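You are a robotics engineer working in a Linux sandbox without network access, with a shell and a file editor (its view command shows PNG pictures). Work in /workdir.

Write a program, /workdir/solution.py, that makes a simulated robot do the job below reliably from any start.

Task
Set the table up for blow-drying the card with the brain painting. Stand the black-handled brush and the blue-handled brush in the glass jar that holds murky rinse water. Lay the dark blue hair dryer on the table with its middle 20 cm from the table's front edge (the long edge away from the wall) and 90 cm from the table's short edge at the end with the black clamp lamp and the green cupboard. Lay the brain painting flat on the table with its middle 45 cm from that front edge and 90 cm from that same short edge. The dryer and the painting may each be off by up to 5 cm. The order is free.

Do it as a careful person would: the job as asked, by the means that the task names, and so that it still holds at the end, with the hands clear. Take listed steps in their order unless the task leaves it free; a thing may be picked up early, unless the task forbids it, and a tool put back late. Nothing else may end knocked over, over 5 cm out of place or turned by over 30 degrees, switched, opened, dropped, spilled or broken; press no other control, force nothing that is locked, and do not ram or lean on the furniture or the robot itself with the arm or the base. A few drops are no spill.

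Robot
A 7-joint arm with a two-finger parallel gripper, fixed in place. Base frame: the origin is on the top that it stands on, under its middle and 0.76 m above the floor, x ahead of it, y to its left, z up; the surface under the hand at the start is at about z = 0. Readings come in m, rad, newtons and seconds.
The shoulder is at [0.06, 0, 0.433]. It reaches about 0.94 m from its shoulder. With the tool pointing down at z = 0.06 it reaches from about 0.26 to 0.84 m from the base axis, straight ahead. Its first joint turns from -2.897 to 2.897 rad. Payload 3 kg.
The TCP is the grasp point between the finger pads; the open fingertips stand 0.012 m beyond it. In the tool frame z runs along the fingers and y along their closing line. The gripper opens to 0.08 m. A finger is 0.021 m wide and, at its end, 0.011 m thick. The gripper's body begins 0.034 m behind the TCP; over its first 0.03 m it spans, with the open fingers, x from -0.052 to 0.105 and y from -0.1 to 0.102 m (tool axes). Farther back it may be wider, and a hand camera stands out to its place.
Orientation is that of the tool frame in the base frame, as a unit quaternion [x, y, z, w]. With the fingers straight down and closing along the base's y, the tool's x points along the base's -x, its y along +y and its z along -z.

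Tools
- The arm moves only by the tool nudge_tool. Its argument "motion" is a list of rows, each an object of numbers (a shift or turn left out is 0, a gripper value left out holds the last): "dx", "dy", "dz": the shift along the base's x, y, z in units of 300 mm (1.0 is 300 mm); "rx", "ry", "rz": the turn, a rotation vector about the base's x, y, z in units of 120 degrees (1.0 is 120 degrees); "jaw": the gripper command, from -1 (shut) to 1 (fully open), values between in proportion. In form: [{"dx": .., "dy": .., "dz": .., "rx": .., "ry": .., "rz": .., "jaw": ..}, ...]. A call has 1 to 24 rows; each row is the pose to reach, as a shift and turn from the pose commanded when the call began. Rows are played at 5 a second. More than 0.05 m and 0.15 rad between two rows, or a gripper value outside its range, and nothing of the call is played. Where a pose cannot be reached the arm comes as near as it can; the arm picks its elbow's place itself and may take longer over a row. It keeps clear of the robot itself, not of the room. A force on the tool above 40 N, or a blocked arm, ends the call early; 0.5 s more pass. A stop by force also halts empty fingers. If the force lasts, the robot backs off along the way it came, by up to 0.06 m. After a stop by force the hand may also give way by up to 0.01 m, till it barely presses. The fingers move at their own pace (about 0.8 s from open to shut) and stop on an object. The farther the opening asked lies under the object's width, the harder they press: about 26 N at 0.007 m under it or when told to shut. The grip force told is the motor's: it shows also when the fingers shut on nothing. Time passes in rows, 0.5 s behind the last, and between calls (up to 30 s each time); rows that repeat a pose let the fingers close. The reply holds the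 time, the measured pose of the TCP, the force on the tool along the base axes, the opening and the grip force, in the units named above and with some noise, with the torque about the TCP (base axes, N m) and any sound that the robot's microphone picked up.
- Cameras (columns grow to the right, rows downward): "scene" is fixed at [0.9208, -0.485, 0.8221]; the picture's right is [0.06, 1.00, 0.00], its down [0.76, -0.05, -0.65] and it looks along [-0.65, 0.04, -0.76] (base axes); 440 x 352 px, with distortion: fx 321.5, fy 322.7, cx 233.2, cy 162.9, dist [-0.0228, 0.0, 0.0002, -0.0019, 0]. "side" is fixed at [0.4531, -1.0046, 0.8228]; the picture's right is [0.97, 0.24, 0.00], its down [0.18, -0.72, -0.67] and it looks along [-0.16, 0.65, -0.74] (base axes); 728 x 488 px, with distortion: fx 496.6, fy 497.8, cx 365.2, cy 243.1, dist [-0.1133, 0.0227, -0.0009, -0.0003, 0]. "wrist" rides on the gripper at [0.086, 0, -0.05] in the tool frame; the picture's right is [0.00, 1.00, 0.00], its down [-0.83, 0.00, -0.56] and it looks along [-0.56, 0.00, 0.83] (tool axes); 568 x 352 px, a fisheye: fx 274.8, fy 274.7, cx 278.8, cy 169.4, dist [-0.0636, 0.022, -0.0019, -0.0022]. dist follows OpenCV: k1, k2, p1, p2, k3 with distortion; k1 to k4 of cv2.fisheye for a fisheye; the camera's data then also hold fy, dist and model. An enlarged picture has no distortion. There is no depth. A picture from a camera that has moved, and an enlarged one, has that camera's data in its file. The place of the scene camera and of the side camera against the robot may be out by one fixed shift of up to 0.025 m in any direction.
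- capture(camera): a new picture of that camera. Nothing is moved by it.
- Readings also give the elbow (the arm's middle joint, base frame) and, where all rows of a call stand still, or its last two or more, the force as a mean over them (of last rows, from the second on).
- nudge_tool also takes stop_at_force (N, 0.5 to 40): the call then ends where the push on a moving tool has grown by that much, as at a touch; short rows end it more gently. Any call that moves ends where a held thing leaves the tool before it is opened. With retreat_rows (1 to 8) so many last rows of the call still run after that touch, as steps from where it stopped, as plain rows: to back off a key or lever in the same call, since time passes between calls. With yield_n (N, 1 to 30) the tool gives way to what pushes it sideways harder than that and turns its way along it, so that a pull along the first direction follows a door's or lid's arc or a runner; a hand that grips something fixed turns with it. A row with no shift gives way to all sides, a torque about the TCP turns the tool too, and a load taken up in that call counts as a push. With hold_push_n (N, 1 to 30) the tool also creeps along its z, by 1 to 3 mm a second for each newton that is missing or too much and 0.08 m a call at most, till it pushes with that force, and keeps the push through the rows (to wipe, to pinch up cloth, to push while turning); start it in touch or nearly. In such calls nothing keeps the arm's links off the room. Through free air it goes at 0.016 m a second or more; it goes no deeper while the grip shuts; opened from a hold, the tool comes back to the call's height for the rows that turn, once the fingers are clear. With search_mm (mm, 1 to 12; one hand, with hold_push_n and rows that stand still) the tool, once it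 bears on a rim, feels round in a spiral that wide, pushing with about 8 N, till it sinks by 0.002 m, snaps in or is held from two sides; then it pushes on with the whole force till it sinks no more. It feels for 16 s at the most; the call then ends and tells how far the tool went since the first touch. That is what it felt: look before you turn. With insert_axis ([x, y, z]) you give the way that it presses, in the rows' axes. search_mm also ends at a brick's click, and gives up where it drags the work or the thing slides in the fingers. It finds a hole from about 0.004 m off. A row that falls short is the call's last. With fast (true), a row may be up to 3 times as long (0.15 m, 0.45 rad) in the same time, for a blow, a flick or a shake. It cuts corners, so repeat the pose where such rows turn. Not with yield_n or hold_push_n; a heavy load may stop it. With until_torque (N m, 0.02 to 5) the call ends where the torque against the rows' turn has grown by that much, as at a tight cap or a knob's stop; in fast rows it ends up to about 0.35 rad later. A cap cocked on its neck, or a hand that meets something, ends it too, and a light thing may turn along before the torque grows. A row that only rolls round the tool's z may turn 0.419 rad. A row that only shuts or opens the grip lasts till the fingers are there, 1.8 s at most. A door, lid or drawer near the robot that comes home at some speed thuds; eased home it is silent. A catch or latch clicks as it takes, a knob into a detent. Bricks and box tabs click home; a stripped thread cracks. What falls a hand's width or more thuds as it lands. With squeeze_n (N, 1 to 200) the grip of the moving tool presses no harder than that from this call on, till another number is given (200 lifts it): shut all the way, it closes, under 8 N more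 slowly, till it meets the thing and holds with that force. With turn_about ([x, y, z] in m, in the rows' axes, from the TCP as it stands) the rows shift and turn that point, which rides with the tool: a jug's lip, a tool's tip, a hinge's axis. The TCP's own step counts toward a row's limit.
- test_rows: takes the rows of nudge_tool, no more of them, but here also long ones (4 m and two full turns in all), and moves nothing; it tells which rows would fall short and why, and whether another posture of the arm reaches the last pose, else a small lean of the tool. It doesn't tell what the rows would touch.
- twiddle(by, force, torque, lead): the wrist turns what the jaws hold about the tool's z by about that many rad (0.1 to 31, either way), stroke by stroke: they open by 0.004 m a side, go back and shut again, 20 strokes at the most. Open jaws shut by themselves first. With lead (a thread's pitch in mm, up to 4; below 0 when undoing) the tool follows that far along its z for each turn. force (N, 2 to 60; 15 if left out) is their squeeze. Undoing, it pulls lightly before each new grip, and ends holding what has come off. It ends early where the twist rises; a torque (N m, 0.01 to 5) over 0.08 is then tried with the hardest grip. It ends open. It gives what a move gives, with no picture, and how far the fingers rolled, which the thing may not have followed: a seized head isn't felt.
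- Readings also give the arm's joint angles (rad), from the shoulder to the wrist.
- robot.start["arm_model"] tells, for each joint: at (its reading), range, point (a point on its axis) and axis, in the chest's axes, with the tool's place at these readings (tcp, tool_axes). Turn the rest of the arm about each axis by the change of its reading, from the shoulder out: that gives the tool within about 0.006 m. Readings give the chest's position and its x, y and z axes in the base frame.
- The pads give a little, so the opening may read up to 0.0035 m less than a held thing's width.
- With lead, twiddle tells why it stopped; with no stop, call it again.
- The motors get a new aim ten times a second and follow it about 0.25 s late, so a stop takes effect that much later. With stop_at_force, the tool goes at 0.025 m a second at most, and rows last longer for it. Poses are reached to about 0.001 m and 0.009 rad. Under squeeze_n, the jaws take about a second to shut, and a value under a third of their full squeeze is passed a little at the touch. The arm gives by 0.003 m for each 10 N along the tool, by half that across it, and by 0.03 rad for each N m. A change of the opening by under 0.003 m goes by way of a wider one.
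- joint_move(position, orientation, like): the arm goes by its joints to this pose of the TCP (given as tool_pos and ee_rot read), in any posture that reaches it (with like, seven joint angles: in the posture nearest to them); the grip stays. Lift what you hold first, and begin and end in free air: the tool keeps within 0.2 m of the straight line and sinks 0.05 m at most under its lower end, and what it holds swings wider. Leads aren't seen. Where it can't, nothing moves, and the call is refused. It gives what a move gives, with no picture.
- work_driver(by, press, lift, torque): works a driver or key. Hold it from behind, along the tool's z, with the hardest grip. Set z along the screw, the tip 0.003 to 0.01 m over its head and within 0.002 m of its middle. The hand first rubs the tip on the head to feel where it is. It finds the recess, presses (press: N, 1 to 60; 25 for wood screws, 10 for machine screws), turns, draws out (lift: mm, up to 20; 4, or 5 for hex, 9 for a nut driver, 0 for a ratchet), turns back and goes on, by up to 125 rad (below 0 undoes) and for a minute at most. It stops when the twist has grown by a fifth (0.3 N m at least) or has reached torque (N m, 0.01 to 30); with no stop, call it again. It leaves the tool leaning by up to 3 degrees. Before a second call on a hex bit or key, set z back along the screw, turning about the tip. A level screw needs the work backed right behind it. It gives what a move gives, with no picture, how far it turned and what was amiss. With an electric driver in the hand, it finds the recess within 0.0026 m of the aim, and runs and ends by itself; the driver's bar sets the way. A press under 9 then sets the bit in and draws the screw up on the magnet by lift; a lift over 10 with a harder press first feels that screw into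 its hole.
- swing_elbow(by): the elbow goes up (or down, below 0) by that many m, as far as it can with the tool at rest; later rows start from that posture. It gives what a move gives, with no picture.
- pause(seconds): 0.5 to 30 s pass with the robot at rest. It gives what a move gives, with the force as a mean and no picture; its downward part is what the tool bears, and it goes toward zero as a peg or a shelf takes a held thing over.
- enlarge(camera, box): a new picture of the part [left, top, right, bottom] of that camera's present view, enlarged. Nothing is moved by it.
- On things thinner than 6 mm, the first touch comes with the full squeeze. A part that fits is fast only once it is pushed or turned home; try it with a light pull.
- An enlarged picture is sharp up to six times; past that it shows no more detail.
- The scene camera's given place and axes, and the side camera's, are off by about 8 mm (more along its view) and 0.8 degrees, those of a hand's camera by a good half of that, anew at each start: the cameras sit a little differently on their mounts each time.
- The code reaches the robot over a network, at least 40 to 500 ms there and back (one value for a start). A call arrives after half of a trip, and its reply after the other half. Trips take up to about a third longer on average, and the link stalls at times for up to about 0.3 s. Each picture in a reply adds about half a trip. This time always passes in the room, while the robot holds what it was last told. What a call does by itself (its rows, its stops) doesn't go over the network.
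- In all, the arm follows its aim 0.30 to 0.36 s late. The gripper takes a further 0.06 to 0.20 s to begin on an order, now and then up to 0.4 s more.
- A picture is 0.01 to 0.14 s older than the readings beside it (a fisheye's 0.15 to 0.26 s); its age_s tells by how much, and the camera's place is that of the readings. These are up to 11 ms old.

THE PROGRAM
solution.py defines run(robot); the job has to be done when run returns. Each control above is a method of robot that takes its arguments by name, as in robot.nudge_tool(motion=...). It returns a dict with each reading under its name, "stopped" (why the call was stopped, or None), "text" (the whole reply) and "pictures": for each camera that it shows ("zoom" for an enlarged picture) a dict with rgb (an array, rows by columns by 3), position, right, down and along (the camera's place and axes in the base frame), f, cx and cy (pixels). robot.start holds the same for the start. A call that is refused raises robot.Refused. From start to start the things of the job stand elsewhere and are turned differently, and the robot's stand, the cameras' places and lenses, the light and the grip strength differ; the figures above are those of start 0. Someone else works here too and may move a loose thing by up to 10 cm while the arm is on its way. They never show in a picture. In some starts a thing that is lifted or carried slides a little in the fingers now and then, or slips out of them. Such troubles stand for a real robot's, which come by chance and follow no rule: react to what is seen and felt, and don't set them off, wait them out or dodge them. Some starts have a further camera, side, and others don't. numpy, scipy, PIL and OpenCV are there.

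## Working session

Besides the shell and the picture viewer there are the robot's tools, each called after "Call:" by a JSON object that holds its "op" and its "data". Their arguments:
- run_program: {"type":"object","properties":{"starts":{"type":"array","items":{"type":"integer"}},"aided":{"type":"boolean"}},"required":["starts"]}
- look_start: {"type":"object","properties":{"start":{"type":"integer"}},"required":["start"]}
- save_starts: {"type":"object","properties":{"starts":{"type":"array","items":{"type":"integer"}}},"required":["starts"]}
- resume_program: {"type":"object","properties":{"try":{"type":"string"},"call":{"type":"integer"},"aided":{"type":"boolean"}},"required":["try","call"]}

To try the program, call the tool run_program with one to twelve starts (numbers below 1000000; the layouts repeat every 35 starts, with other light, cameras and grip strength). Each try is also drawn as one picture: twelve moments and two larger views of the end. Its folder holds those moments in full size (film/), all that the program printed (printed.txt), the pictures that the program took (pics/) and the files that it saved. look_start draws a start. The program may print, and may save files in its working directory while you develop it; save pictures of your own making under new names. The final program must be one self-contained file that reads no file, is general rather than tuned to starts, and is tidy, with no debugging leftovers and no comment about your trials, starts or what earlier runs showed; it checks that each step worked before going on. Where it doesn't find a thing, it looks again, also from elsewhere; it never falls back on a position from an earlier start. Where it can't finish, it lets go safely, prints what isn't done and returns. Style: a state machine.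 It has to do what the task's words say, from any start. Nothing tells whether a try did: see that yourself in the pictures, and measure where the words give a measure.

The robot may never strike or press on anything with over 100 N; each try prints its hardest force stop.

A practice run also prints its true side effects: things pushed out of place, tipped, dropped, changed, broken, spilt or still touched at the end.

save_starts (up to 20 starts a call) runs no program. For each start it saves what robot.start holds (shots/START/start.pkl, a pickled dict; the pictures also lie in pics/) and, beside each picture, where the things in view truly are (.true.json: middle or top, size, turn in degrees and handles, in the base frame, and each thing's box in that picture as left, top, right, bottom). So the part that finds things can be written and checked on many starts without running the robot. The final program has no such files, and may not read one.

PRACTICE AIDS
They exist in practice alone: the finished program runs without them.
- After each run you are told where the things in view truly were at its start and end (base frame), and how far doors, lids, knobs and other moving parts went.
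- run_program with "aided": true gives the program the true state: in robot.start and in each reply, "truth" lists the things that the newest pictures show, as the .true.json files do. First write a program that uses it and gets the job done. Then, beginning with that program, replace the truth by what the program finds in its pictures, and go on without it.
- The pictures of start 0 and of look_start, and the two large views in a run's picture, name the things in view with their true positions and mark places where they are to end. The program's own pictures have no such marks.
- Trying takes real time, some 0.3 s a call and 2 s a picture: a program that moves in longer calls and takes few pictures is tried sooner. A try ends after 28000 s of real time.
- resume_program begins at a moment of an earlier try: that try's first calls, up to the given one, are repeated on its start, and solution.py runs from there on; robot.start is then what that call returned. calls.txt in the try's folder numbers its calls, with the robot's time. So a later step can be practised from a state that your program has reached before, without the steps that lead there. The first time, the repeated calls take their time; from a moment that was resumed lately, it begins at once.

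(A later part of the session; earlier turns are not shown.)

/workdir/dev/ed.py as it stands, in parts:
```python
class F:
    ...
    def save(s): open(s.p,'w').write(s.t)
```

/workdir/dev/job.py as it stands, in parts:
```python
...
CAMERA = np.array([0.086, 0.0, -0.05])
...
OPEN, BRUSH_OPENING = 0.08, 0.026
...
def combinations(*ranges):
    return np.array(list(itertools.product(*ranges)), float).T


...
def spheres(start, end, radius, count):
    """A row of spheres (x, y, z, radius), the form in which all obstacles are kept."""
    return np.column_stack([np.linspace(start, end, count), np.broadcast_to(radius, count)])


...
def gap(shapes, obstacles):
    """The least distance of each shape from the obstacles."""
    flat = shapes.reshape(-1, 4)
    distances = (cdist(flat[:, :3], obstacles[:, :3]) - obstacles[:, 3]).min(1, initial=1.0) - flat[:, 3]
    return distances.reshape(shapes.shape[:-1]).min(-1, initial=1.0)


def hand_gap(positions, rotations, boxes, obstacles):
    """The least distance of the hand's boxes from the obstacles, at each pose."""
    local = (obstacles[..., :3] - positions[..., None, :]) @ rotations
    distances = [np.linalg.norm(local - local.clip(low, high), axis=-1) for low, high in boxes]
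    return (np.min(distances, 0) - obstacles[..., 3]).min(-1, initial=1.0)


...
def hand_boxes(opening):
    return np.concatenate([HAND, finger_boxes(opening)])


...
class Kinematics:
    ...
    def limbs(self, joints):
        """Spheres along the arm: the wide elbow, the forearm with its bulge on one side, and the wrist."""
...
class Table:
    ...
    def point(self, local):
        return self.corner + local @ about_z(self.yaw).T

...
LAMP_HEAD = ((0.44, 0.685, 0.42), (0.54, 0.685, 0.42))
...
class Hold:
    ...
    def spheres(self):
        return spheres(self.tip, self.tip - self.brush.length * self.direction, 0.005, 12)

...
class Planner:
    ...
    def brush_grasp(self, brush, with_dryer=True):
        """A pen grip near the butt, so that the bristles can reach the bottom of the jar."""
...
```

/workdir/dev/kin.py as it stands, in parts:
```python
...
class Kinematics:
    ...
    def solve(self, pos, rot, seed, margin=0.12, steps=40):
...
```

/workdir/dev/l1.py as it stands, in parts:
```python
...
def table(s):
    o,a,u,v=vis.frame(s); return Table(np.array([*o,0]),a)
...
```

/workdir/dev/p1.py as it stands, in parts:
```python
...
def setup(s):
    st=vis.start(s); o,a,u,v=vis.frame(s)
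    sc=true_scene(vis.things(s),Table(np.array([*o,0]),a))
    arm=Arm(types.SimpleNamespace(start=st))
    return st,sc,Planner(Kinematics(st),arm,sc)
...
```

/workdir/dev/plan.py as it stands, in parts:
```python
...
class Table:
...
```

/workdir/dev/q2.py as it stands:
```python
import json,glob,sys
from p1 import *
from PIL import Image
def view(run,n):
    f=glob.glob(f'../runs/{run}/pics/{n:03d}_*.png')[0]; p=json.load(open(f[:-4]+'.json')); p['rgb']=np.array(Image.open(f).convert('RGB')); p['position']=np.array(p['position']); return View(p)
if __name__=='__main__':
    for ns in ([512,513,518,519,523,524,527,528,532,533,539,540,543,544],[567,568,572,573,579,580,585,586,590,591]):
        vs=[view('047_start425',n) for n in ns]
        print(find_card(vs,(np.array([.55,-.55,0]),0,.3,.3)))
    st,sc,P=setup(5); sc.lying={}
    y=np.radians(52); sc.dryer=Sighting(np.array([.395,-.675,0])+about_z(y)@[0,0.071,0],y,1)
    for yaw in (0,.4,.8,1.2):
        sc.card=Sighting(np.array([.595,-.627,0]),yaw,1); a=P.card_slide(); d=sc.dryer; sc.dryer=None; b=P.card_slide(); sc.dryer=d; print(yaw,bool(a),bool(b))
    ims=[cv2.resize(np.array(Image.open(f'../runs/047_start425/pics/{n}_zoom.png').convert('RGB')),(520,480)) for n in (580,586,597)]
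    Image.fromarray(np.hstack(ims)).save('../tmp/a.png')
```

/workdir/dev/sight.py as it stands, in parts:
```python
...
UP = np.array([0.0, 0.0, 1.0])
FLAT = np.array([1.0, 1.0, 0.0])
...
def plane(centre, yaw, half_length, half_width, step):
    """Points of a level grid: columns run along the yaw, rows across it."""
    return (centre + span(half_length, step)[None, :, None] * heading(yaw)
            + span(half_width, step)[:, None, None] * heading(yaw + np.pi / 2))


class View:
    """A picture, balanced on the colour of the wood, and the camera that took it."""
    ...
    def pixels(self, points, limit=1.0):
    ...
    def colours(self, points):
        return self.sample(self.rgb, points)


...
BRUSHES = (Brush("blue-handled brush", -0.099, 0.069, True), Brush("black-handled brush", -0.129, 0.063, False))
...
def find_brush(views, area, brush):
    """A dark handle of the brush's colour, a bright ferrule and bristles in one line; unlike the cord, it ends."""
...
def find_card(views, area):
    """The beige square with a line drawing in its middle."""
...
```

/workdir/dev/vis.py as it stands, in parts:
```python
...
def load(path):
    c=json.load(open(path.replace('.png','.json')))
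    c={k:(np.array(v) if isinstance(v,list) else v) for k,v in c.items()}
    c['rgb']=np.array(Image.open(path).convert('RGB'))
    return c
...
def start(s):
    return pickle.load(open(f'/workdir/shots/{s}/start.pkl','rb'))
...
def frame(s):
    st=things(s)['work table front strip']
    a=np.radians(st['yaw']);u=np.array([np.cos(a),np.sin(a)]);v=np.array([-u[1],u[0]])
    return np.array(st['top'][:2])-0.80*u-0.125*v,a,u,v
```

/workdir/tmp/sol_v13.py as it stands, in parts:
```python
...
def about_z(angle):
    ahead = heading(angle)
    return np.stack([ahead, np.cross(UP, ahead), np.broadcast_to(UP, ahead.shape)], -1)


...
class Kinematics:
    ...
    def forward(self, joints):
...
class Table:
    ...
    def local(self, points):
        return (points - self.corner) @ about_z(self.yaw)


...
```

View /workdir/tmp/a.png

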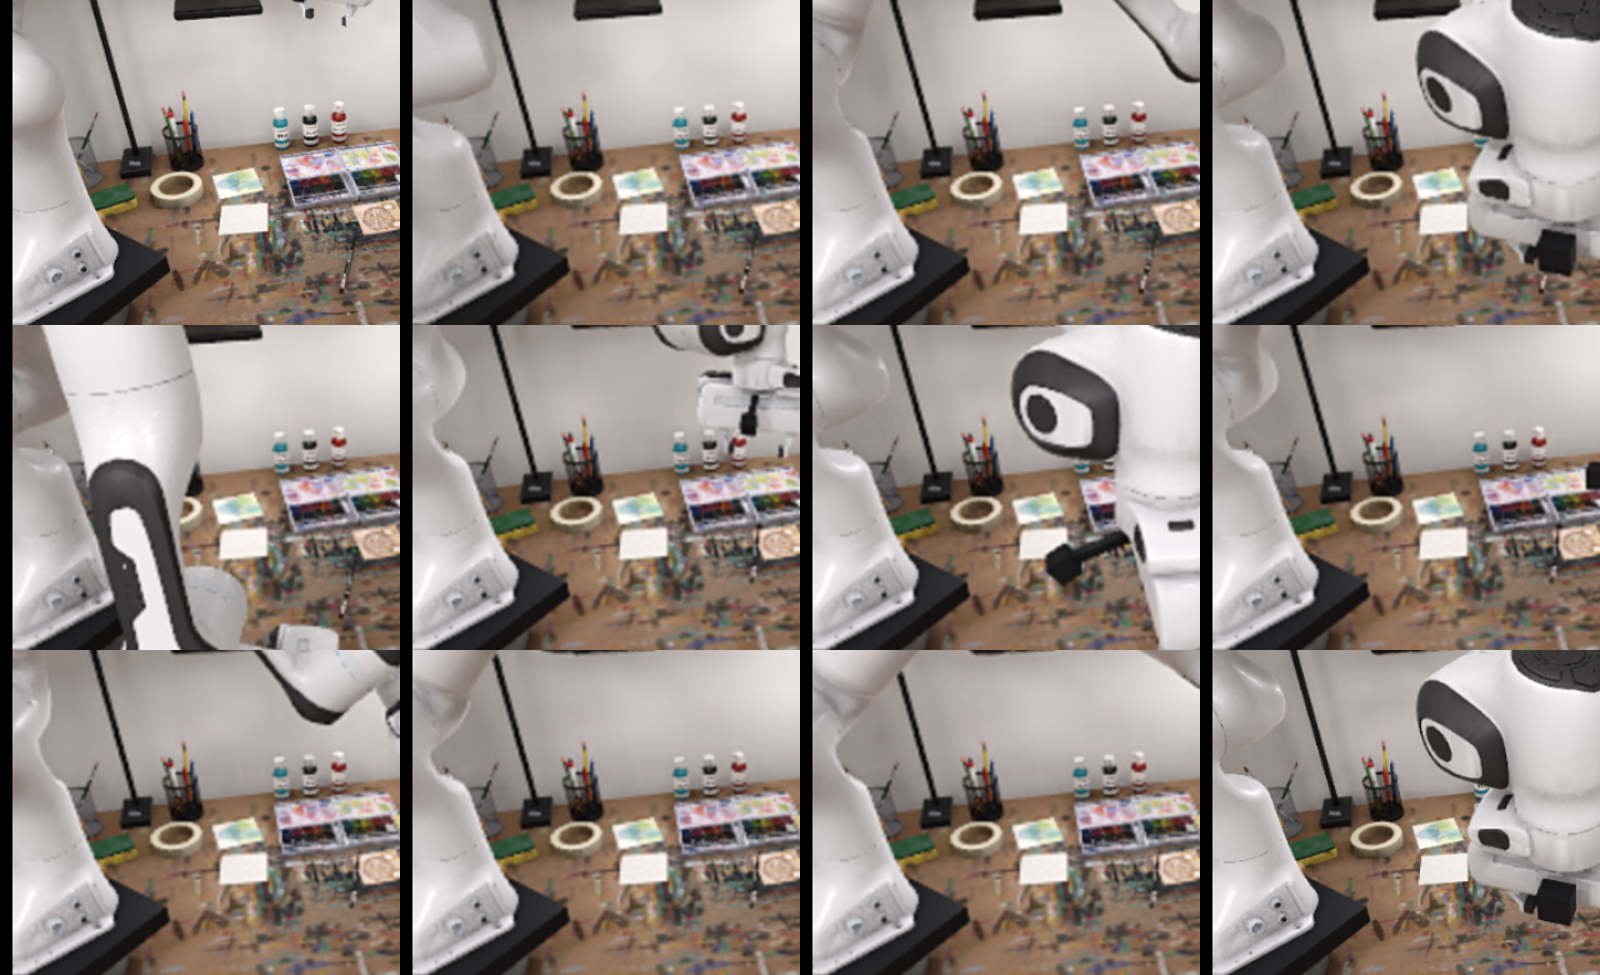

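```bash
cd /workdir && sed -n '118,150p' runs/054_start447/calls.txt | tr '\n' ';'; echo; for n in 139_zoom 142_wrist 159_wrist 164_wrist; do echo $n $(head -c 170 runs/054_start447/pics/$n.json); done; cat > solution.py <<'EOF'
def run(robot):
    s = robot.start
    print({k: s.get(k) for k in ("clock", "tool_pos", "ee_rot", "joint angles", "elbow", "opening", "force", "stopped")})
EOF
cd dev; cat > q14.py <<'EOF'
from q2 import *
np.set_printoptions(precision=3,suppress=True,linewidth=200)
st,sc,P=setup(27); K=P.kinematics
lamp=spheres(*sc.table.point(LAMP_HEAD),0.07,4); print(lamp)
b=BRUSHES[1]; del sc.lying[BRUSHES[0]]
p=P.brush_grasp(b); print(p.choice,p.joints); print(p.positions, p.positions[0]+p.rotations[0]@CAMERA)
j=p.joints[None]
for pos,rot in zip(p.positions,p.rotations):
    j,ok=K.solve(pos[None],rot[None],j); print(j,gap(K.limbs(j),lamp),hand_gap(pos[None],rot[None],hand_boxes(OPEN),lamp))
EOF
python3 q14.py
```

```text
118 223.8 s nudge_tool;119 227.9 s nudge_tool;120 229.9 s nudge_tool;121 232.7 s nudge_tool;122 234.1 s joint_move;123 236.2 s nudge_tool;124 238.7 s nudge_tool;125 240.6 s nudge_tool;126 242.7 s nudge_tool;127 245.0 s joint_move;128 246.4 s pause;129 246.7 s capture;130 247.3 s enlarge;131 250.2 s joint_move;132 251.7 s joint_move;133 253.1 s pause;134 253.5 s capture;135 254.1 s enlarge;136 256.7 s joint_move;137 258.9 s joint_move;138 260.4 s joint_move;139 261.7 s pause;140 262.1 s capture;141 262.6 s enlarge;142 265.5 s joint_move;143 266.9 s pause;144 267.3 s capture;145 268.0 s enlarge;146 270.6 s joint_move;147 272.9 s joint_move;148 274.8 s joint_move;149 276.2 s pause;150 276.6 s capture;
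139_zoom {"position": [0.0364, -0.4614, 0.3819], "right": [0.8658, 0.5004, 0.0011], "down": [0.4557, -0.7894, 0.4114], "along": [0.2067, -0.3556, -0.9115], "f": 387.0, "cx": 285.9
142_wrist {"position": [0.3326, -0.3688, 0.2086], "right": [-0.4084, 0.9128, -0.0007], "down": [0.833, 0.373, 0.4086], "along": [0.3732, 0.1663, -0.9127], "f": 274.8, "cx": 278.8,
159_wrist {"position": [0.0926, -0.4459, 0.3699], "right": [0.2576, 0.9663, -0.0025], "down": [0.9635, -0.2567, 0.0769], "along": [0.0736, -0.0222, -0.9971], "f": 274.8, "cx": 278.
164_wrist {"position": [0.2615, -0.6588, 0.3701], "right": [0.0007, 1.0, 0.0011], "down": [0.9972, -0.0008, 0.075], "along": [0.075, 0.0011, -0.9972], "f": 274.8, "cx": 278.8, "cy"
[[ 0.406 -0.003  0.42   0.07 ]
 [ 0.43  -0.027  0.42   0.07 ]
 [ 0.454 -0.051  0.42   0.07 ]
 [ 0.477 -0.074  0.42   0.07 ]]
[1.    0.175 0.    0.045] [-1.122  0.441  0.326  2.35  -0.634  0.523 -0.629]
[[ 0.403 -0.338  0.144]
 [ 0.449 -0.319  0.144]
 [ 0.449 -0.319  0.094]
 [ 0.449 -0.319  0.054]
 [ 0.449 -0.319  0.014]] [ 0.333 -0.366  0.208]
[[-1.122  0.441  0.326  2.35  -0.634  0.523 -0.629]] [0.067] [0.129]
[[-1.052  0.488  0.355  2.269 -0.613  0.578 -0.568]] [0.035] [0.114]
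[[-0.999  0.618  0.283  2.217 -0.708  0.507 -0.491]] [0.05] [0.135]
[[-0.956  0.724  0.228  2.163 -0.767  0.455 -0.438]] [0.067] [0.159]
[[-0.916  0.832  0.178  2.098 -0.813  0.408 -0.395]] [0.084] [0.186]
```

```bash
cd /workdir && sed -n '96,128p' runs/054_start447/calls.txt | tr '\n' ';'
```

```text
96 179.8 s nudge_tool;97 182.7 s nudge_tool;98 184.5 s nudge_tool;99 186.6 s nudge_tool;100 189.2 s joint_move;101 191.5 s joint_move;102 193.4 s joint_move;103 194.8 s pause;104 195.2 s enlarge;105 197.8 s joint_move;106 199.8 s joint_move;107 201.2 s pause;108 201.6 s enlarge;109 204.2 s joint_move;110 205.9 s joint_move;111 207.4 s pause;112 207.8 s enlarge;113 211.2 s joint_move;114 212.6 s pause;115 213.0 s capture;116 215.5 s nudge_tool;117 217.7 s nudge_tool;118 223.8 s nudge_tool;119 227.9 s nudge_tool;120 229.9 s nudge_tool;121 232.7 s nudge_tool;122 234.1 s joint_move;123 236.2 s nudge_tool;124 238.7 s nudge_tool;125 240.6 s nudge_tool;126 242.7 s nudge_tool;127 245.0 s joint_move;128 246.4 s pause;
```

Call:
{"op": "resume_program", "data": {"try": "054_start447", "call": 121, "aided": true}}

```text
start 447: the program ran to its end; ended at 232 s after 0 calls; force stops 0; side effects: none; picture: runs/055_start447/film.png
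truly, at the start (base frame, m): flat brush middle [0.4, -0.339, 0.004], turned -158.0 degrees; rinse water jar middle [0.088, -0.549, 0.053], turned -173.0 degrees; round brush middle [0.228, -0.665, 0.004], turned 101.0 degrees; hair dryer middle [0.627, -0.506, 0.046], turned 128.0 degrees; work table front strip top [0.265, -0.654, 0.0], turned -45.0 degrees; brain painting middle [0.553, -0.32, 0.001]; paint-stained table middle top [0.438, -0.368, 0.0], turned -45.0 degrees; black lamp head middle [0.442, -0.039, 0.422], turned to -0.0 degrees (shut -25.0, open 40.0); white lamp head middle [0.846, -0.311, 0.442], turned to -0.0 degrees (shut -25.0, open 40.0); bottle cap middle [0.728, -0.014, 0.099], turned -30.0 degrees; bottle cap middle [0.781, -0.067, 0.099], turned -44.0 degrees; bottle cap middle [0.675, 0.039, 0.099], turned -30.0 degrees; black paint bottle middle [0.728, -0.014, 0.052], turned -30.0 degrees; red oxide paint bottle middle [0.781, -0.067, 0.052], turned -44.0 degrees; speckled paint box lid middle [0.636, -0.083, 0.009], turned to 180.0 degrees (shut 0.0, open 180.0); teal paint bottle middle [0.675, 0.039, 0.052], turned -30.0 degrees
truly, at the end (base frame, m): flat brush middle [0.487, -0.3, 0.004], turned -160.0 degrees; rinse water jar middle [0.088, -0.549, 0.053], turned -173.0 degrees; round brush middle [0.096, -0.569, 0.085], turned 112.0 degrees; hair dryer middle [0.627, -0.506, 0.046], turned 128.0 degrees; work table front strip top [0.265, -0.654, 0.0], turned -45.0 degrees; brain painting middle [0.553, -0.32, 0.001]; paint-stained table middle top [0.438, -0.368, 0.0], turned -45.0 degrees; dryer filter lid middle [0.502, -0.462, 0.047], turned to -0.0 degrees (shut 0.0, open 110.0); burnt sienna paint pan middle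 [0.57, -0.178, 0.008], turned -43.0 degrees; dryer speed switch middle [0.604, -0.455, 0.045], slid to -0.0 (shut 0.0, open 0.016); lamp black paint pan middle [0.588, -0.195, 0.008], turned -43.0 degrees; sap green paint pan middle [0.552, -0.161, 0.008], turned -43.0 degrees; dryer heat switch middle [0.617, -0.439, 0.041], slid to 0.016 (shut 0.0, open 0.016); speckled paint box middle [0.561, -0.165, 0.009], turned -43.0 degrees; violet paint pan middle [0.534, -0.145, 0.008], turned -43.0 degrees; viridian paint pan middle [0.623, -0.228, 0.008], turned -43.0 degrees
truly, parts that move: black lamp head turns from -25 (shut) to 40 (open) degrees: -0 at the start, -0 to -0 on the way, -0 at the end; white lamp head turns from -25 (shut) to 40 (open) degrees: -0 at the start, -0 to -0 on the way, -0 at the end; speckled paint box lid turns from 0 (shut) to 180 (open) degrees: 180 at the start, 180 to 180 on the way, 180 at the end; dryer filter lid turns from 0 (shut) to 110 (open) degrees: -0 at the start, -0 to -0 on the way, -0 at the end; dryer speed switch slides from 0 (shut) to 16 (open) mm: -0 at the start, -0 to -0 on the way, -0 at the end; dryer heat switch slides from 0 (shut) to 16 (open) mm: 16 at the start, 16 to 16 on the way, 16 at the end
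{'clock': 231.3, 'tool_pos': [0.4513, -0.3171, 0.1445], 'ee_rot': [-0.195, 0.977, -0.016, -0.086], 'joint angles': [-0.99, 0.478, 0.3, 2.271, -0.565, 0.567, -0.606], 'elbow': [0.1993, -0.1674, 0.6767], 'opening': 0.0, 'force': [0.4, 0.9, 0.2], 'stopped': None}
```

```bash
cd /workdir && cp tmp/sol_v13.py solution.py && cd dev && cat > q15.py <<'EOF'
from q2 import *
import sight
np.set_printoptions(precision=3,suppress=True,linewidth=200)
st,sc,P=setup(27); K=P.kinematics; T=sc.table
lamp=spheres(*sc.table.point(LAMP_HEAD),0.07,4)
j=np.array([[-0.99, 0.478, 0.3, 2.271, -0.565, 0.567, -0.606]]); at,R,_,_=K.forward(j)
for p in (at[0],at[0]-0.08*R[0][:,2],(at[0]-0.08*R[0][:,2])*FLAT+0.26*UP):
    j,ok=K.solve(p[None],R,j); print(p,gap(K.limbs(j),lamp))
run='054_start447'
bf=sight.best_fit; fits=[]
def best_fit(*a):
    r=bf(*a); fits.append(r); return r
sight.best_fit=best_fit
area=(T.point([0.78,0.35,0]),T.yaw,0.52,0.37)
for ns in ([512,518,523,528,534],[562,566,574,578,582,589,593],[617,621,626,631,639]):
    vs=[view(run,n+k) for k in (0,1) for n in ns]
    print('card',find_card(vs,area),fits[-1])
    print('brush',find_brush(vs[len(ns):],(T.point([0.78,0.3,0]),T.yaw,0.52,0.33),BRUSHES[1]),fits[-1])
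print(T.local(np.array([[0.576,-0.253,0],[0.404,-0.34,0],[.553,-.32,0]])))
ims=[np.nan_to_num(view(run,n).colours(plane(np.array([.51,-.3,0.002]),T.yaw,0.13,0.13,0.0005))[::-1]).clip(0,255).astype('u1') for n in (529,535,583,590,594,632)]
Image.fromarray(np.vstack([np.hstack(ims[:3]),np.hstack(ims[3:])])).save('../tmp/a.png')
EOF
python3 q15.py
```

```text
[ 0.451 -0.318  0.145] [0.029]
[ 0.464 -0.313  0.223] [0.008]
[ 0.464 -0.313  0.26 ] [0.011]
card None (array([0.37 , 0.061, 0.784]), np.float32(0.086521834))
brush None (array([ 0.459, -0.318,  2.348]), np.float32(0.10629611))
card None (array([ 0.541, -0.327,  0.786]), np.float32(0.35938734))
brush None (array([ 0.473, -0.631,  2.506]), np.float32(0.12501101))
card None (array([ 0.549, -0.332,  0.819]), np.float32(0.22898138))
brush None (array([ 0.331, -0.232,  3.953]), np.float32(0.10503958))
[[0.736 0.628 0.   ]
 [0.676 0.445 0.   ]
 [0.767 0.565 0.   ]]
```

View /workdir/tmp/a.png

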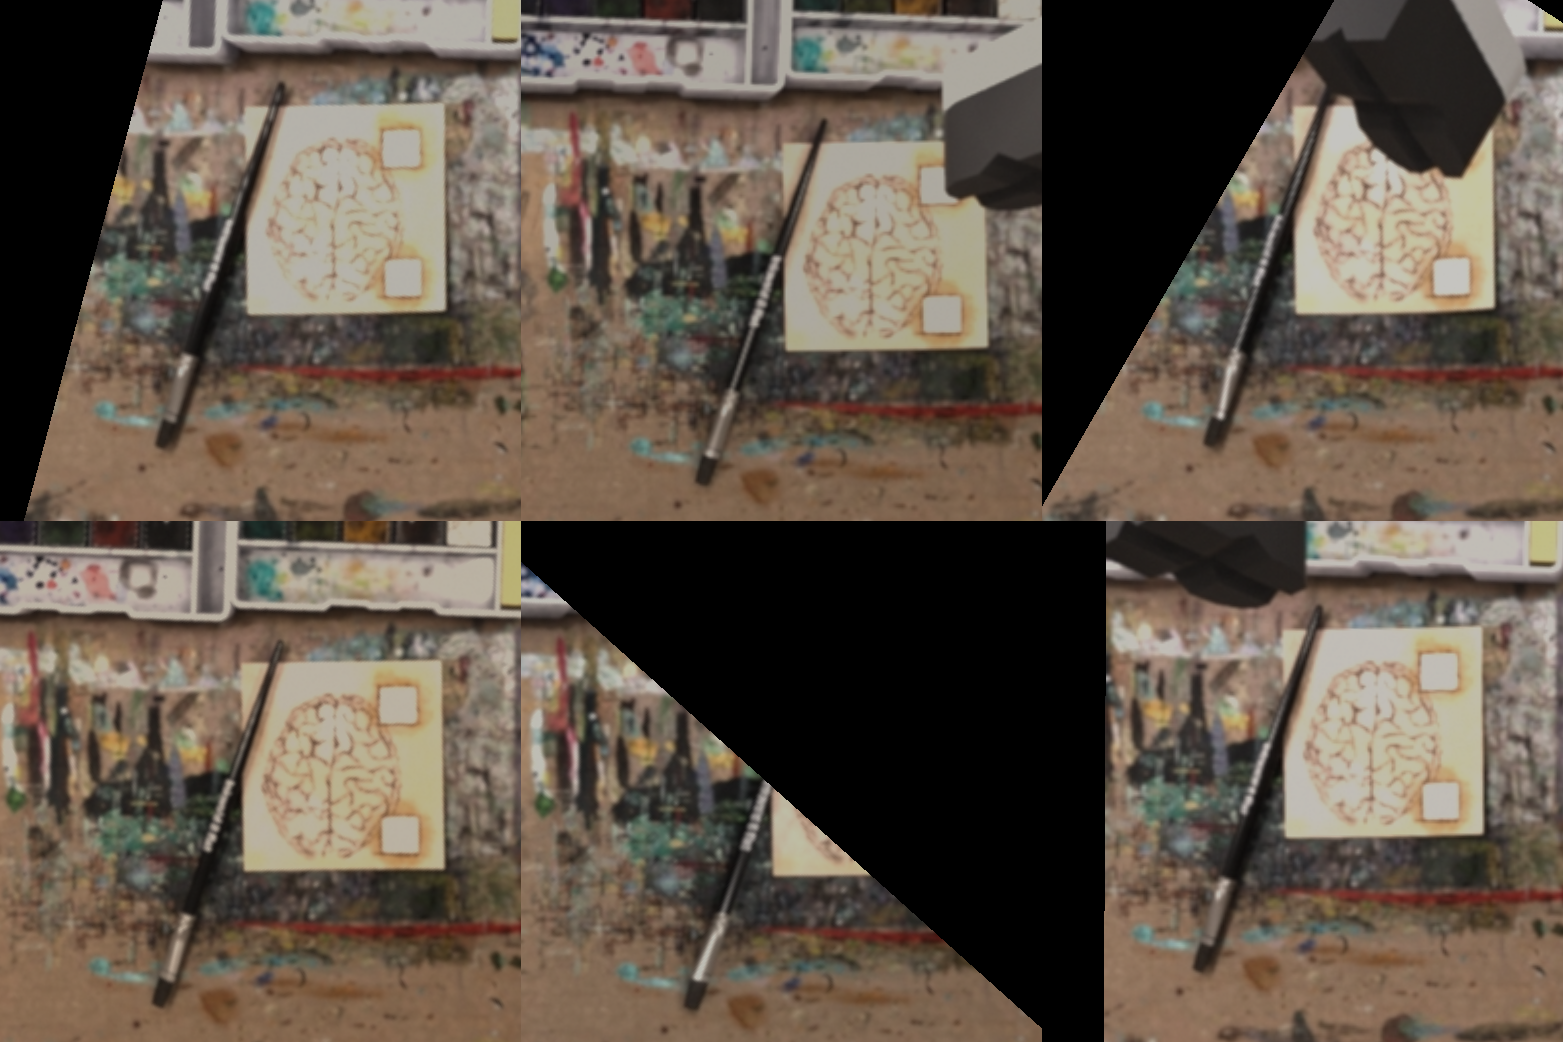

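```bash
cd /workdir && cat > solution.py <<'EOF'
def run(robot):
    s = robot.start
    print({k: s.get(k) for k in ("clock", "tool_pos", "ee_rot", "joint angles", "elbow", "opening", "force", "stopped")})
    for t in s.get("truth") or []:
        if "lamp head" in t["name"]:
            print(t)
EOF
```

```text
(no output)
```

Call:
{"op": "resume_program", "data": {"try": "054_start447", "call": 122, "aided": true}}

```text
start 447: the program ran to its end; ended at 233 s after 0 calls; force stops 0; side effects: none; picture: runs/056_start447/film.png
truly, at the start (base frame, m): flat brush middle [0.4, -0.339, 0.004], turned -158.0 degrees; rinse water jar middle [0.088, -0.549, 0.053], turned -173.0 degrees; round brush middle [0.228, -0.665, 0.004], turned 101.0 degrees; hair dryer middle [0.627, -0.506, 0.046], turned 128.0 degrees; work table front strip top [0.265, -0.654, 0.0], turned -45.0 degrees; brain painting middle [0.553, -0.32, 0.001]; paint-stained table middle top [0.438, -0.368, 0.0], turned -45.0 degrees; black lamp head middle [0.442, -0.039, 0.422], turned to -0.0 degrees (shut -25.0, open 40.0); white lamp head middle [0.846, -0.311, 0.442], turned to -0.0 degrees (shut -25.0, open 40.0); bottle cap middle [0.728, -0.014, 0.099], turned -30.0 degrees; bottle cap middle [0.781, -0.067, 0.099], turned -44.0 degrees; bottle cap middle [0.675, 0.039, 0.099], turned -30.0 degrees; black paint bottle middle [0.728, -0.014, 0.052], turned -30.0 degrees; red oxide paint bottle middle [0.781, -0.067, 0.052], turned -44.0 degrees; speckled paint box lid middle [0.636, -0.083, 0.009], turned to 180.0 degrees (shut 0.0, open 180.0); teal paint bottle middle [0.675, 0.039, 0.052], turned -30.0 degrees
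truly, at the end (base frame, m): flat brush middle [0.487, -0.3, 0.004], turned -160.0 degrees; rinse water jar middle [0.088, -0.549, 0.053], turned -173.0 degrees; round brush middle [0.096, -0.569, 0.085], turned 112.0 degrees; hair dryer middle [0.627, -0.506, 0.046], turned 128.0 degrees; work table front strip top [0.265, -0.654, 0.0], turned -45.0 degrees; brain painting middle [0.553, -0.32, 0.001]; paint-stained table middle top [0.438, -0.368, 0.0], turned -45.0 degrees; dryer filter lid middle [0.502, -0.462, 0.047], turned to -0.0 degrees (shut 0.0, open 110.0); burnt sienna paint pan middle [0.57, -0.178, 0.008], turned -43.0 degrees; dryer speed switch middle [0.604, -0.455, 0.045], slid to -0.0 (shut 0.0, open 0.016); lamp black paint pan middle [0.588, -0.195, 0.008], turned -43.0 degrees; sap green paint pan middle [0.552, -0.161, 0.008], turned -43.0 degrees; dryer heat switch middle [0.617, -0.439, 0.041], slid to 0.016 (shut 0.0, open 0.016); speckled paint box middle [0.561, -0.165, 0.009], turned -43.0 degrees; violet paint pan middle [0.534, -0.145, 0.008], turned -43.0 degrees; viridian paint pan middle [0.623, -0.228, 0.008], turned -43.0 degrees
truly, parts that move: black lamp head turns from -25 (shut) to 40 (open) degrees: -0 at the start, -0 to -0 on the way, -0 at the end; white lamp head turns from -25 (shut) to 40 (open) degrees: -0 at the start, -0 to -0 on the way, -0 at the end; speckled paint box lid turns from 0 (shut) to 180 (open) degrees: 180 at the start, 180 to 180 on the way, 180 at the end; dryer filter lid turns from 0 (shut) to 110 (open) degrees: -0 at the start, -0 to -0 on the way, -0 at the end; dryer speed switch slides from 0 (shut) to 16 (open) mm: -0 at the start, -0 to -0 on the way, -0 at the end; dryer heat switch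 slides from 0 (shut) to 16 (open) mm: 16 at the start, 16 to 16 on the way, 16 at the end
{'clock': 232.8, 'tool_pos': [0.4513, -0.3171, 0.1444], 'ee_rot': [-0.195, 0.977, -0.016, -0.086], 'joint angles': [-0.988, 0.48, 0.3, 2.271, -0.565, 0.565, -0.606], 'elbow': [0.1977, -0.1688, 0.6768], 'opening': 0.0, 'force': [0.4, 0.9, 0.2], 'stopped': 'the held thing left the tool; the commanded pose is now the measured one'}
```

Call:
{"op": "resume_program", "data": {"try": "054_start447", "call": 124, "aided": true}}

```text
start 447: the program ran to its end; ended at 237 s after 0 calls; force stops 0; side effects: lamp black head is still touched; picture: runs/057_start447/film.png
truly, at the start (base frame, m): flat brush middle [0.4, -0.339, 0.004], turned -158.0 degrees; rinse water jar middle [0.088, -0.549, 0.053], turned -173.0 degrees; round brush middle [0.228, -0.665, 0.004], turned 101.0 degrees; hair dryer middle [0.627, -0.506, 0.046], turned 128.0 degrees; work table front strip top [0.265, -0.654, 0.0], turned -45.0 degrees; brain painting middle [0.553, -0.32, 0.001]; paint-stained table middle top [0.438, -0.368, 0.0], turned -45.0 degrees; black lamp head middle [0.442, -0.039, 0.422], turned to -0.0 degrees (shut -25.0, open 40.0); white lamp head middle [0.846, -0.311, 0.442], turned to -0.0 degrees (shut -25.0, open 40.0); bottle cap middle [0.728, -0.014, 0.099], turned -30.0 degrees; bottle cap middle [0.781, -0.067, 0.099], turned -44.0 degrees; bottle cap middle [0.675, 0.039, 0.099], turned -30.0 degrees; black paint bottle middle [0.728, -0.014, 0.052], turned -30.0 degrees; red oxide paint bottle middle [0.781, -0.067, 0.052], turned -44.0 degrees; speckled paint box lid middle [0.636, -0.083, 0.009], turned to 180.0 degrees (shut 0.0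, open 180.0); teal paint bottle middle [0.675, 0.039, 0.052], turned -30.0 degrees
truly, at the end (base frame, m): flat brush middle [0.487, -0.3, 0.004], turned -160.0 degrees; rinse water jar middle [0.088, -0.549, 0.053], turned -173.0 degrees; round brush middle [0.096, -0.569, 0.085], turned 112.0 degrees; hair dryer middle [0.627, -0.506, 0.046], turned 128.0 degrees; work table front strip top [0.265, -0.654, 0.0], turned -45.0 degrees; brain painting middle [0.553, -0.32, 0.001]; paint-stained table middle top [0.438, -0.368, 0.0], turned -45.0 degrees; dryer filter lid middle [0.502, -0.462, 0.047], turned to -0.0 degrees (shut 0.0, open 110.0); dryer speed switch middle [0.604, -0.455, 0.045], slid to -0.0 (shut 0.0, open 0.016); dryer heat switch middle [0.617, -0.439, 0.041], slid to 0.016 (shut 0.0, open 0.016); lamp black paint pan middle [0.588, -0.195, 0.008], turned -43.0 degrees; burnt sienna paint pan middle [0.57, -0.178, 0.008], turned -43.0 degrees; sap green paint pan middle [0.552, -0.161, 0.008], turned -43.0 degrees; speckled paint box middle [0.561, -0.165, 0.009], turned -43.0 degrees; viridian paint pan middle [0.623, -0.228, 0.008], turned -43.0 degrees; violet paint pan middle [0.534, -0.145, 0.008], turned -43.0 degrees
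truly, parts that move: black lamp head turns from -25 (shut) to 40 (open) degrees: -0 at the start, -0 to -0 on the way, -0 at the end; white lamp head turns from -25 (shut) to 40 (open) degrees: -0 at the start, -0 to -0 on the way, -0 at the end; speckled paint box lid turns from 0 (shut) to 180 (open) degrees: 180 at the start, 180 to 180 on the way, 180 at the end; dryer filter lid turns from 0 (shut) to 110 (open) degrees: -0 at the start, -0 to -0 on the way, -0 at the end; dryer speed switch slides from 0 (shut) to 16 (open) mm: -0 at the start, -0 to -0 on the way, -0 at the end; dryer heat switch slides from 0 (shut) to 16 (open) mm: 16 at the start, 16 to 16 on the way, 16 at the end
{'clock': 237.2, 'tool_pos': [0.464, -0.3122, 0.2223], 'ee_rot': [-0.195, 0.977, -0.016, -0.086], 'joint angles': [-1.021, 0.302, 0.386, 2.281, -0.407, 0.714, -0.714], 'elbow': [0.1743, -0.1264, 0.7117], 'opening': 0.0258, 'force': [0.4, 0.9, 0.2], 'stopped': None}
```

Call:
{"op": "resume_program", "data": {"try": "054_start447", "call": 125, "aided": true}}

```text
start 447: the program ran to its end; ended at 239 s after 0 calls; force stops 0; side effects: lamp black head was changed; lamp black head is still touched; picture: runs/058_start447/film.png
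truly, at the start (base frame, m): flat brush middle [0.4, -0.339, 0.004], turned -158.0 degrees; rinse water jar middle [0.088, -0.549, 0.053], turned -173.0 degrees; round brush middle [0.228, -0.665, 0.004], turned 101.0 degrees; hair dryer middle [0.627, -0.506, 0.046], turned 128.0 degrees; work table front strip top [0.265, -0.654, 0.0], turned -45.0 degrees; brain painting middle [0.553, -0.32, 0.001]; paint-stained table middle top [0.438, -0.368, 0.0], turned -45.0 degrees; black lamp head middle [0.442, -0.039, 0.422], turned to -0.0 degrees (shut -25.0, open 40.0); white lamp head middle [0.846, -0.311, 0.442], turned to -0.0 degrees (shut -25.0, open 40.0); bottle cap middle [0.728, -0.014, 0.099], turned -30.0 degrees; bottle cap middle [0.781, -0.067, 0.099], turned -44.0 degrees; bottle cap middle [0.675, 0.039, 0.099], turned -30.0 degrees; black paint bottle middle [0.728, -0.014, 0.052], turned -30.0 degrees; red oxide paint bottle middle [0.781, -0.067, 0.052], turned -44.0 degrees; speckled paint box lid middle [0.636, -0.083, 0.009], turned to 180.0 degrees (shut 0.0, open 180.0); teal paint bottle middle [0.675, 0.039, 0.052], turned -30.0 degrees
truly, at the end (base frame, m): flat brush middle [0.487, -0.3, 0.004], turned -160.0 degrees; rinse water jar middle [0.088, -0.549, 0.053], turned -173.0 degrees; round brush middle [0.096, -0.569, 0.085], turned 112.0 degrees; hair dryer middle [0.627, -0.506, 0.046], turned 128.0 degrees; work table front strip top [0.265, -0.654, 0.0], turned -45.0 degrees; brain painting middle [0.553, -0.32, 0.001]; paint-stained table middle top [0.438, -0.368, 0.0], turned -45.0 degrees; dryer filter lid middle [0.502, -0.462, 0.047], turned to -0.0 degrees (shut 0.0, open 110.0); dryer speed switch middle [0.604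, -0.455, 0.045], slid to -0.0 (shut 0.0, open 0.016); dryer heat switch middle [0.617, -0.439, 0.041], slid to 0.016 (shut 0.0, open 0.016); lamp black paint pan middle [0.588, -0.195, 0.008], turned -43.0 degrees; burnt sienna paint pan middle [0.57, -0.178, 0.008], turned -43.0 degrees; sap green paint pan middle [0.552, -0.161, 0.008], turned -43.0 degrees; speckled paint box middle [0.561, -0.165, 0.009], turned -43.0 degrees; viridian paint pan middle [0.623, -0.228, 0.008], turned -43.0 degrees; violet paint pan middle [0.534, -0.145, 0.008], turned -43.0 degrees
truly, parts that move: black lamp head turns from -25 (shut) to 40 (open) degrees: -0 at the start, -0 to -0 on the way, -0 at the end; white lamp head turns from -25 (shut) to 40 (open) degrees: -0 at the start, -0 to -0 on the way, -0 at the end; speckled paint box lid turns from 0 (shut) to 180 (open) degrees: 180 at the start, 180 to 180 on the way, 180 at the end; dryer filter lid turns from 0 (shut) to 110 (open) degrees: -0 at the start, -0 to -0 on the way, -0 at the end; dryer speed switch slides from 0 (shut) to 16 (open) mm: -0 at the start, -0 to -0 on the way, -0 at the end; dryer heat switch slides from 0 (shut) to 16 (open) mm: 16 at the start, 16 to 16 on the way, 16 at the end
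{'clock': 239.0, 'tool_pos': [0.4646, -0.3113, 0.2606], 'ee_rot': [-0.195, 0.977, -0.015, -0.086], 'joint angles': [-1.031, 0.215, 0.41, 2.279, -0.33, 0.789, -0.773], 'elbow': [0.1613, -0.1044, 0.7257], 'opening': 0.0258, 'force': [0.4, 0.9, 0.2], 'stopped': None}
```

```bash
cd /workdir && cp tmp/sol_v13.py solution.py && cd dev && cat > q16.py <<'EOF'
from q2 import *
import glob,json,pickle
np.set_printoptions(precision=3,suppress=True,linewidth=200)
st,sc,P=setup(27); K=P.kinematics; T=sc.table
for f in glob.glob('../shots/27/pics/*.true.json')+glob.glob('../shots/27/*.true.json'):
    t=json.load(open(f)); t=t if isinstance(t,list) else t.get('things',t)
    for x in t:
        if 'lamp head' in x['name']: print(x, T.local(np.array(x['centre'])))
lamp=spheres(*T.point(LAMP_HEAD),0.07,4)
for name,j in (('122',[-0.988, 0.48, 0.3, 2.271, -0.565, 0.565, -0.606]),('124',[-1.021, 0.302, 0.386, 2.281, -0.407, 0.714, -0.714]),('125',[-1.031, 0.215, 0.41, 2.279, -0.33, 0.789, -0.773])):
    L=K.limbs(np.array([j]))[0]; print(name,gap(L[:,None],lamp)); print(T.local(L[3:9,:3]))
    at,f,pv,ax=K.forward(np.array([j])); print('pivots',T.local(pv[0,3:]),'ax5',ax[0,5]@about_z(T.yaw))
EOF
python3 q16.py; ls ../runs/057_start447/film; cat l3.py | head -40
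```

```text
{'name': 'black lamp head', 'centre': [0.442, -0.039, 0.422], 'handles': [[0.414, -0.067, 0.422]], 'moves': 'turns', 'axis': [-0.71, 0.71, 0.0], 'pivot': [0.477, -0.004, 0.422], 'now': -0.0, 'shut_open': [-25.0, 40.0], 'box': [528, 282, 558, 322]} [0.49  0.685 0.422]
{'name': 'black lamp head', 'centre': [0.442, -0.039, 0.422], 'handles': [[0.414, -0.067, 0.422]], 'moves': 'turns', 'axis': [-0.71, 0.71, 0.0], 'pivot': [0.477, -0.004, 0.422], 'now': -0.0, 'shut_open': [-25.0, 40.0], 'box': [305, -14, 313, -1]} [0.49  0.685 0.422]
{'name': 'black lamp head', 'centre': [0.442, -0.039, 0.422], 'handles': [[0.414, -0.067, 0.422]], 'moves': 'turns', 'axis': [-0.71, 0.71, 0.0], 'pivot': [0.477, -0.004, 0.422], 'now': -0.0, 'shut_open': [-25.0, 40.0], 'box': [378, 60, 428, 105]} [0.49  0.685 0.422]
122 [0.242 0.257 0.203 0.092 0.038 0.028 0.059 0.107 0.154 0.195 0.24  0.156 0.116 0.094]
[[0.634 0.481 0.36 ]
 [0.601 0.531 0.355]
 [0.574 0.521 0.418]
 [0.562 0.495 0.475]
 [0.552 0.465 0.532]
 [0.537 0.444 0.588]]
pivots [[0.409 0.423 0.677]
 [0.634 0.481 0.36 ]
 [0.634 0.481 0.36 ]
 [0.7   0.511 0.242]] ax5 [-0.546  0.832 -0.096]
124 [0.265 0.278 0.232 0.067 0.007 0.021 0.069 0.127 0.178 0.222 0.267 0.112 0.09  0.086]
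[[0.635 0.502 0.438]
 [0.608 0.555 0.431]
 [0.571 0.543 0.489]
 [0.548 0.515 0.541]
 [0.527 0.483 0.594]
 [0.502 0.46  0.645]]
pivots [[0.362 0.434 0.712]
 [0.635 0.502 0.438]
 [0.635 0.502 0.438]
 [0.706 0.523 0.321]] ax5 [-0.454  0.884 -0.113]
125 [0.275 0.289 0.245 0.067 0.009 0.031 0.082 0.141 0.193 0.235 0.28  0.098 0.087 0.093]
[[0.633 0.508 0.475]
 [0.609 0.562 0.468]
 [0.567 0.551 0.523]
 [0.539 0.523 0.572]
 [0.513 0.491 0.622]
 [0.483 0.467 0.671]]
pivots [[0.338 0.44  0.726]
 [0.633 0.508 0.475]
 [0.633 0.508 0.475]
 [0.706 0.525 0.359]] ax5 [-0.401  0.908 -0.119]
00_229s.png
01_229s.png
02_229s.png
03_229s.png
04_229s.png
05_229s.png
06_237s.png
07_237s.png
08_237s.png
09_237s.png
10_237s.png
11_237s.png
import vis
from l1 import *
def tri(obs):
    def res(X):
        r=[]
        for s,q in obs.items():
            st=vis.start(s); v=V[s]; T=TT[s]; c=T.point(np.array((0.45,0.76,0.48))); p=v.pixels(c[None],1.3)[0]
            h=v.lens['f']*0.24/np.linalg.norm(c-v.place); k=200/h
            r+=list((v.pixels(T.point(X)[None],1.3)[0].astype(float)-p)*k+200-q)
        return r
    V={s:View(vis.start(s)['pictures']['side']) for s in obs}; TT={s:table(s) for s in obs}
    f=least_squares(res,np.array([0.45,0.85,0.6]),diff_step=1e-2); print(f.x.round(3),f.fun.round())
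tri({238:(335,150),215:(312,155),32:(324,155),229:(320,178),222:(283,167),9:(310,128),257:(255,138)})
tri({238:(170,250),215:(170,248),32:(160,250),229:(170,260),222:(163,248),9:(168,235),257:(195,255),214:(135,220),253:(137,233),254:(155,248)})
```

View /workdir/runs/057_start447/film.png

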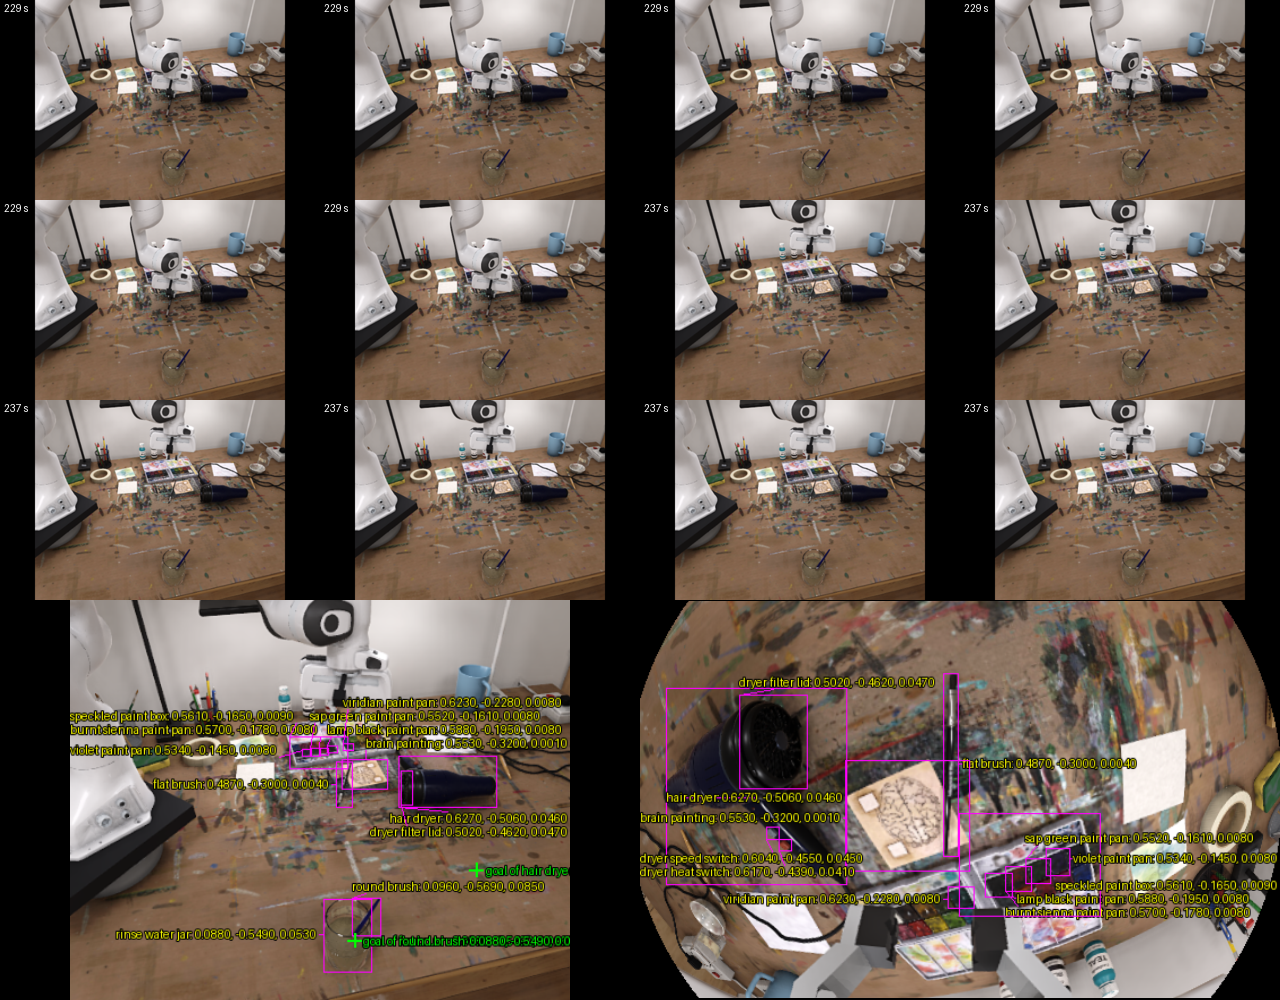

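```bash
cd /workdir/dev && cat > q17.py <<'EOF'
from q2 import *
import glob,json,pickle
np.set_printoptions(precision=3,suppress=True,linewidth=200)
obs=[]
for s in list(range(40))+list(range(200,260)):
    st=vis.start(s); o,a,u,v=vis.frame(s); T=Table(np.array([*o,0]),a)
    for cam in('side','scene'):
        f=f'../shots/{s}/pics/000_{cam}.true.json'
        if cam not in st['pictures']: continue
        t=json.load(open(f)); t=t if isinstance(t,list) else t.get('things',t)
        for x in t:
            if x['name']=='black lamp head' and x['box'][1]>2: obs.append((View(st['pictures'][cam]),T,np.array(x['box'],float)))
print(len(obs))
def res(h):
    r=[]
    for v,T,box in obs:
        p=v.pixels(T.point(np.array([.49,.685,.422])+combinations((-1,1),(-1,1),(-1,1)).T*h),1.3).astype(float)
        r+=list(np.ptp(p,axis=0)-(box[2:]-box[:2]))
    return r
f=least_squares(res,np.array([.08,.05,.01]),diff_step=1e-2,loss='soft_l1'); print(f.x,np.median(np.abs(f.fun)))
h=f.x
rows=pickle.load(open('../tmp/joints.pkl','rb')); out=[]
def real(K,T,J):
    L=T.local(K.limbs(J)[...,:3])-[.49,.685,.422]
    d=np.linalg.norm(L-L.clip(-h,h),axis=-1); return d.min(1),d.argmin(1),L
st,sc,P=setup(27)
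print('touch',real(P.kinematics,sc.table,np.array([[-0.988, 0.48, 0.3, 2.271, -0.565, 0.565, -0.606],[-1.021, 0.302, 0.386, 2.281, -0.407, 0.714, -0.714]]))[:2])
for name,l,J,tags,sc,K in rows:
    d,k,L=real(K,sc.table,J); i=d[3:].argmin()+3; out.append((d[i],name,tags[i],k[i],L[i,k[i]]))
for o in sorted(out,key=lambda o:o[0])[:12]: print('%.3f'%o[0],*o[1:])
EOF
python3 q17.py
```

```text
Traceback (most recent call last):
  File "/workdir/dev/q17.py", line 12, in <module>
    if x['name']=='black lamp head' and x['box'][1]>2: obs.append((View(st['pictures'][cam]),T,np.array(x['box'],float)))
                                        ~^^^^^^^
KeyError: 'box'
```

```bash
cd /workdir/dev && sed -i "s/and x\['box'\]\[1\]>2/and 'box' in x and x['box'][1]>2/" q17.py && python3 q17.py
```

```text
67
[ 0.074  0.041 -0.006] 1.3838491439819336
touch (array([0.124, 0.101]), array([5, 4]))
0.100 042_start409 (212, 'SLIDE_CARD', 'nudge_tool') 5 [ 0.139 -0.117 -0.002]
0.100 045_start0 (268, 'SLIDE_CARD', 'nudge_tool') 5 [ 0.139 -0.117 -0.002]
0.100 043_start14 (214, 'SLIDE_CARD', 'nudge_tool') 5 [ 0.14  -0.117 -0.001]
0.100 046_start101 (280, 'SLIDE_CARD', 'nudge_tool') 5 [ 0.138 -0.118 -0.001]
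0.101 044_start399 (276, 'SLIDE_CARD', 'nudge_tool') 5 [ 0.141 -0.116 -0.001]
0.101 045_start380 (268, 'SLIDE_CARD', 'nudge_tool') 5 [ 0.141 -0.116 -0.002]
0.101 032_start92 (260, 'SLIDE_CARD', 'nudge_tool') 5 [ 0.141 -0.116 -0.   ]
0.101 045_start23 (276, 'SLIDE_CARD', 'nudge_tool') 5 [ 0.141 -0.116 -0.   ]
0.101 043_start255 (277, 'SLIDE_CARD', 'nudge_tool') 5 [ 0.139 -0.118 -0.001]
0.101 044_start27 (272, 'SLIDE_CARD', 'nudge_tool') 5 [ 0.142 -0.116 -0.001]
0.101 043_start406 (251, 'SLIDE_CARD', 'nudge_tool') 5 [ 0.146 -0.111  0.007]
0.102 046_start65 (275, 'SLIDE_CARD', 'nudge_tool') 5 [ 0.14  -0.118 -0.001]
```

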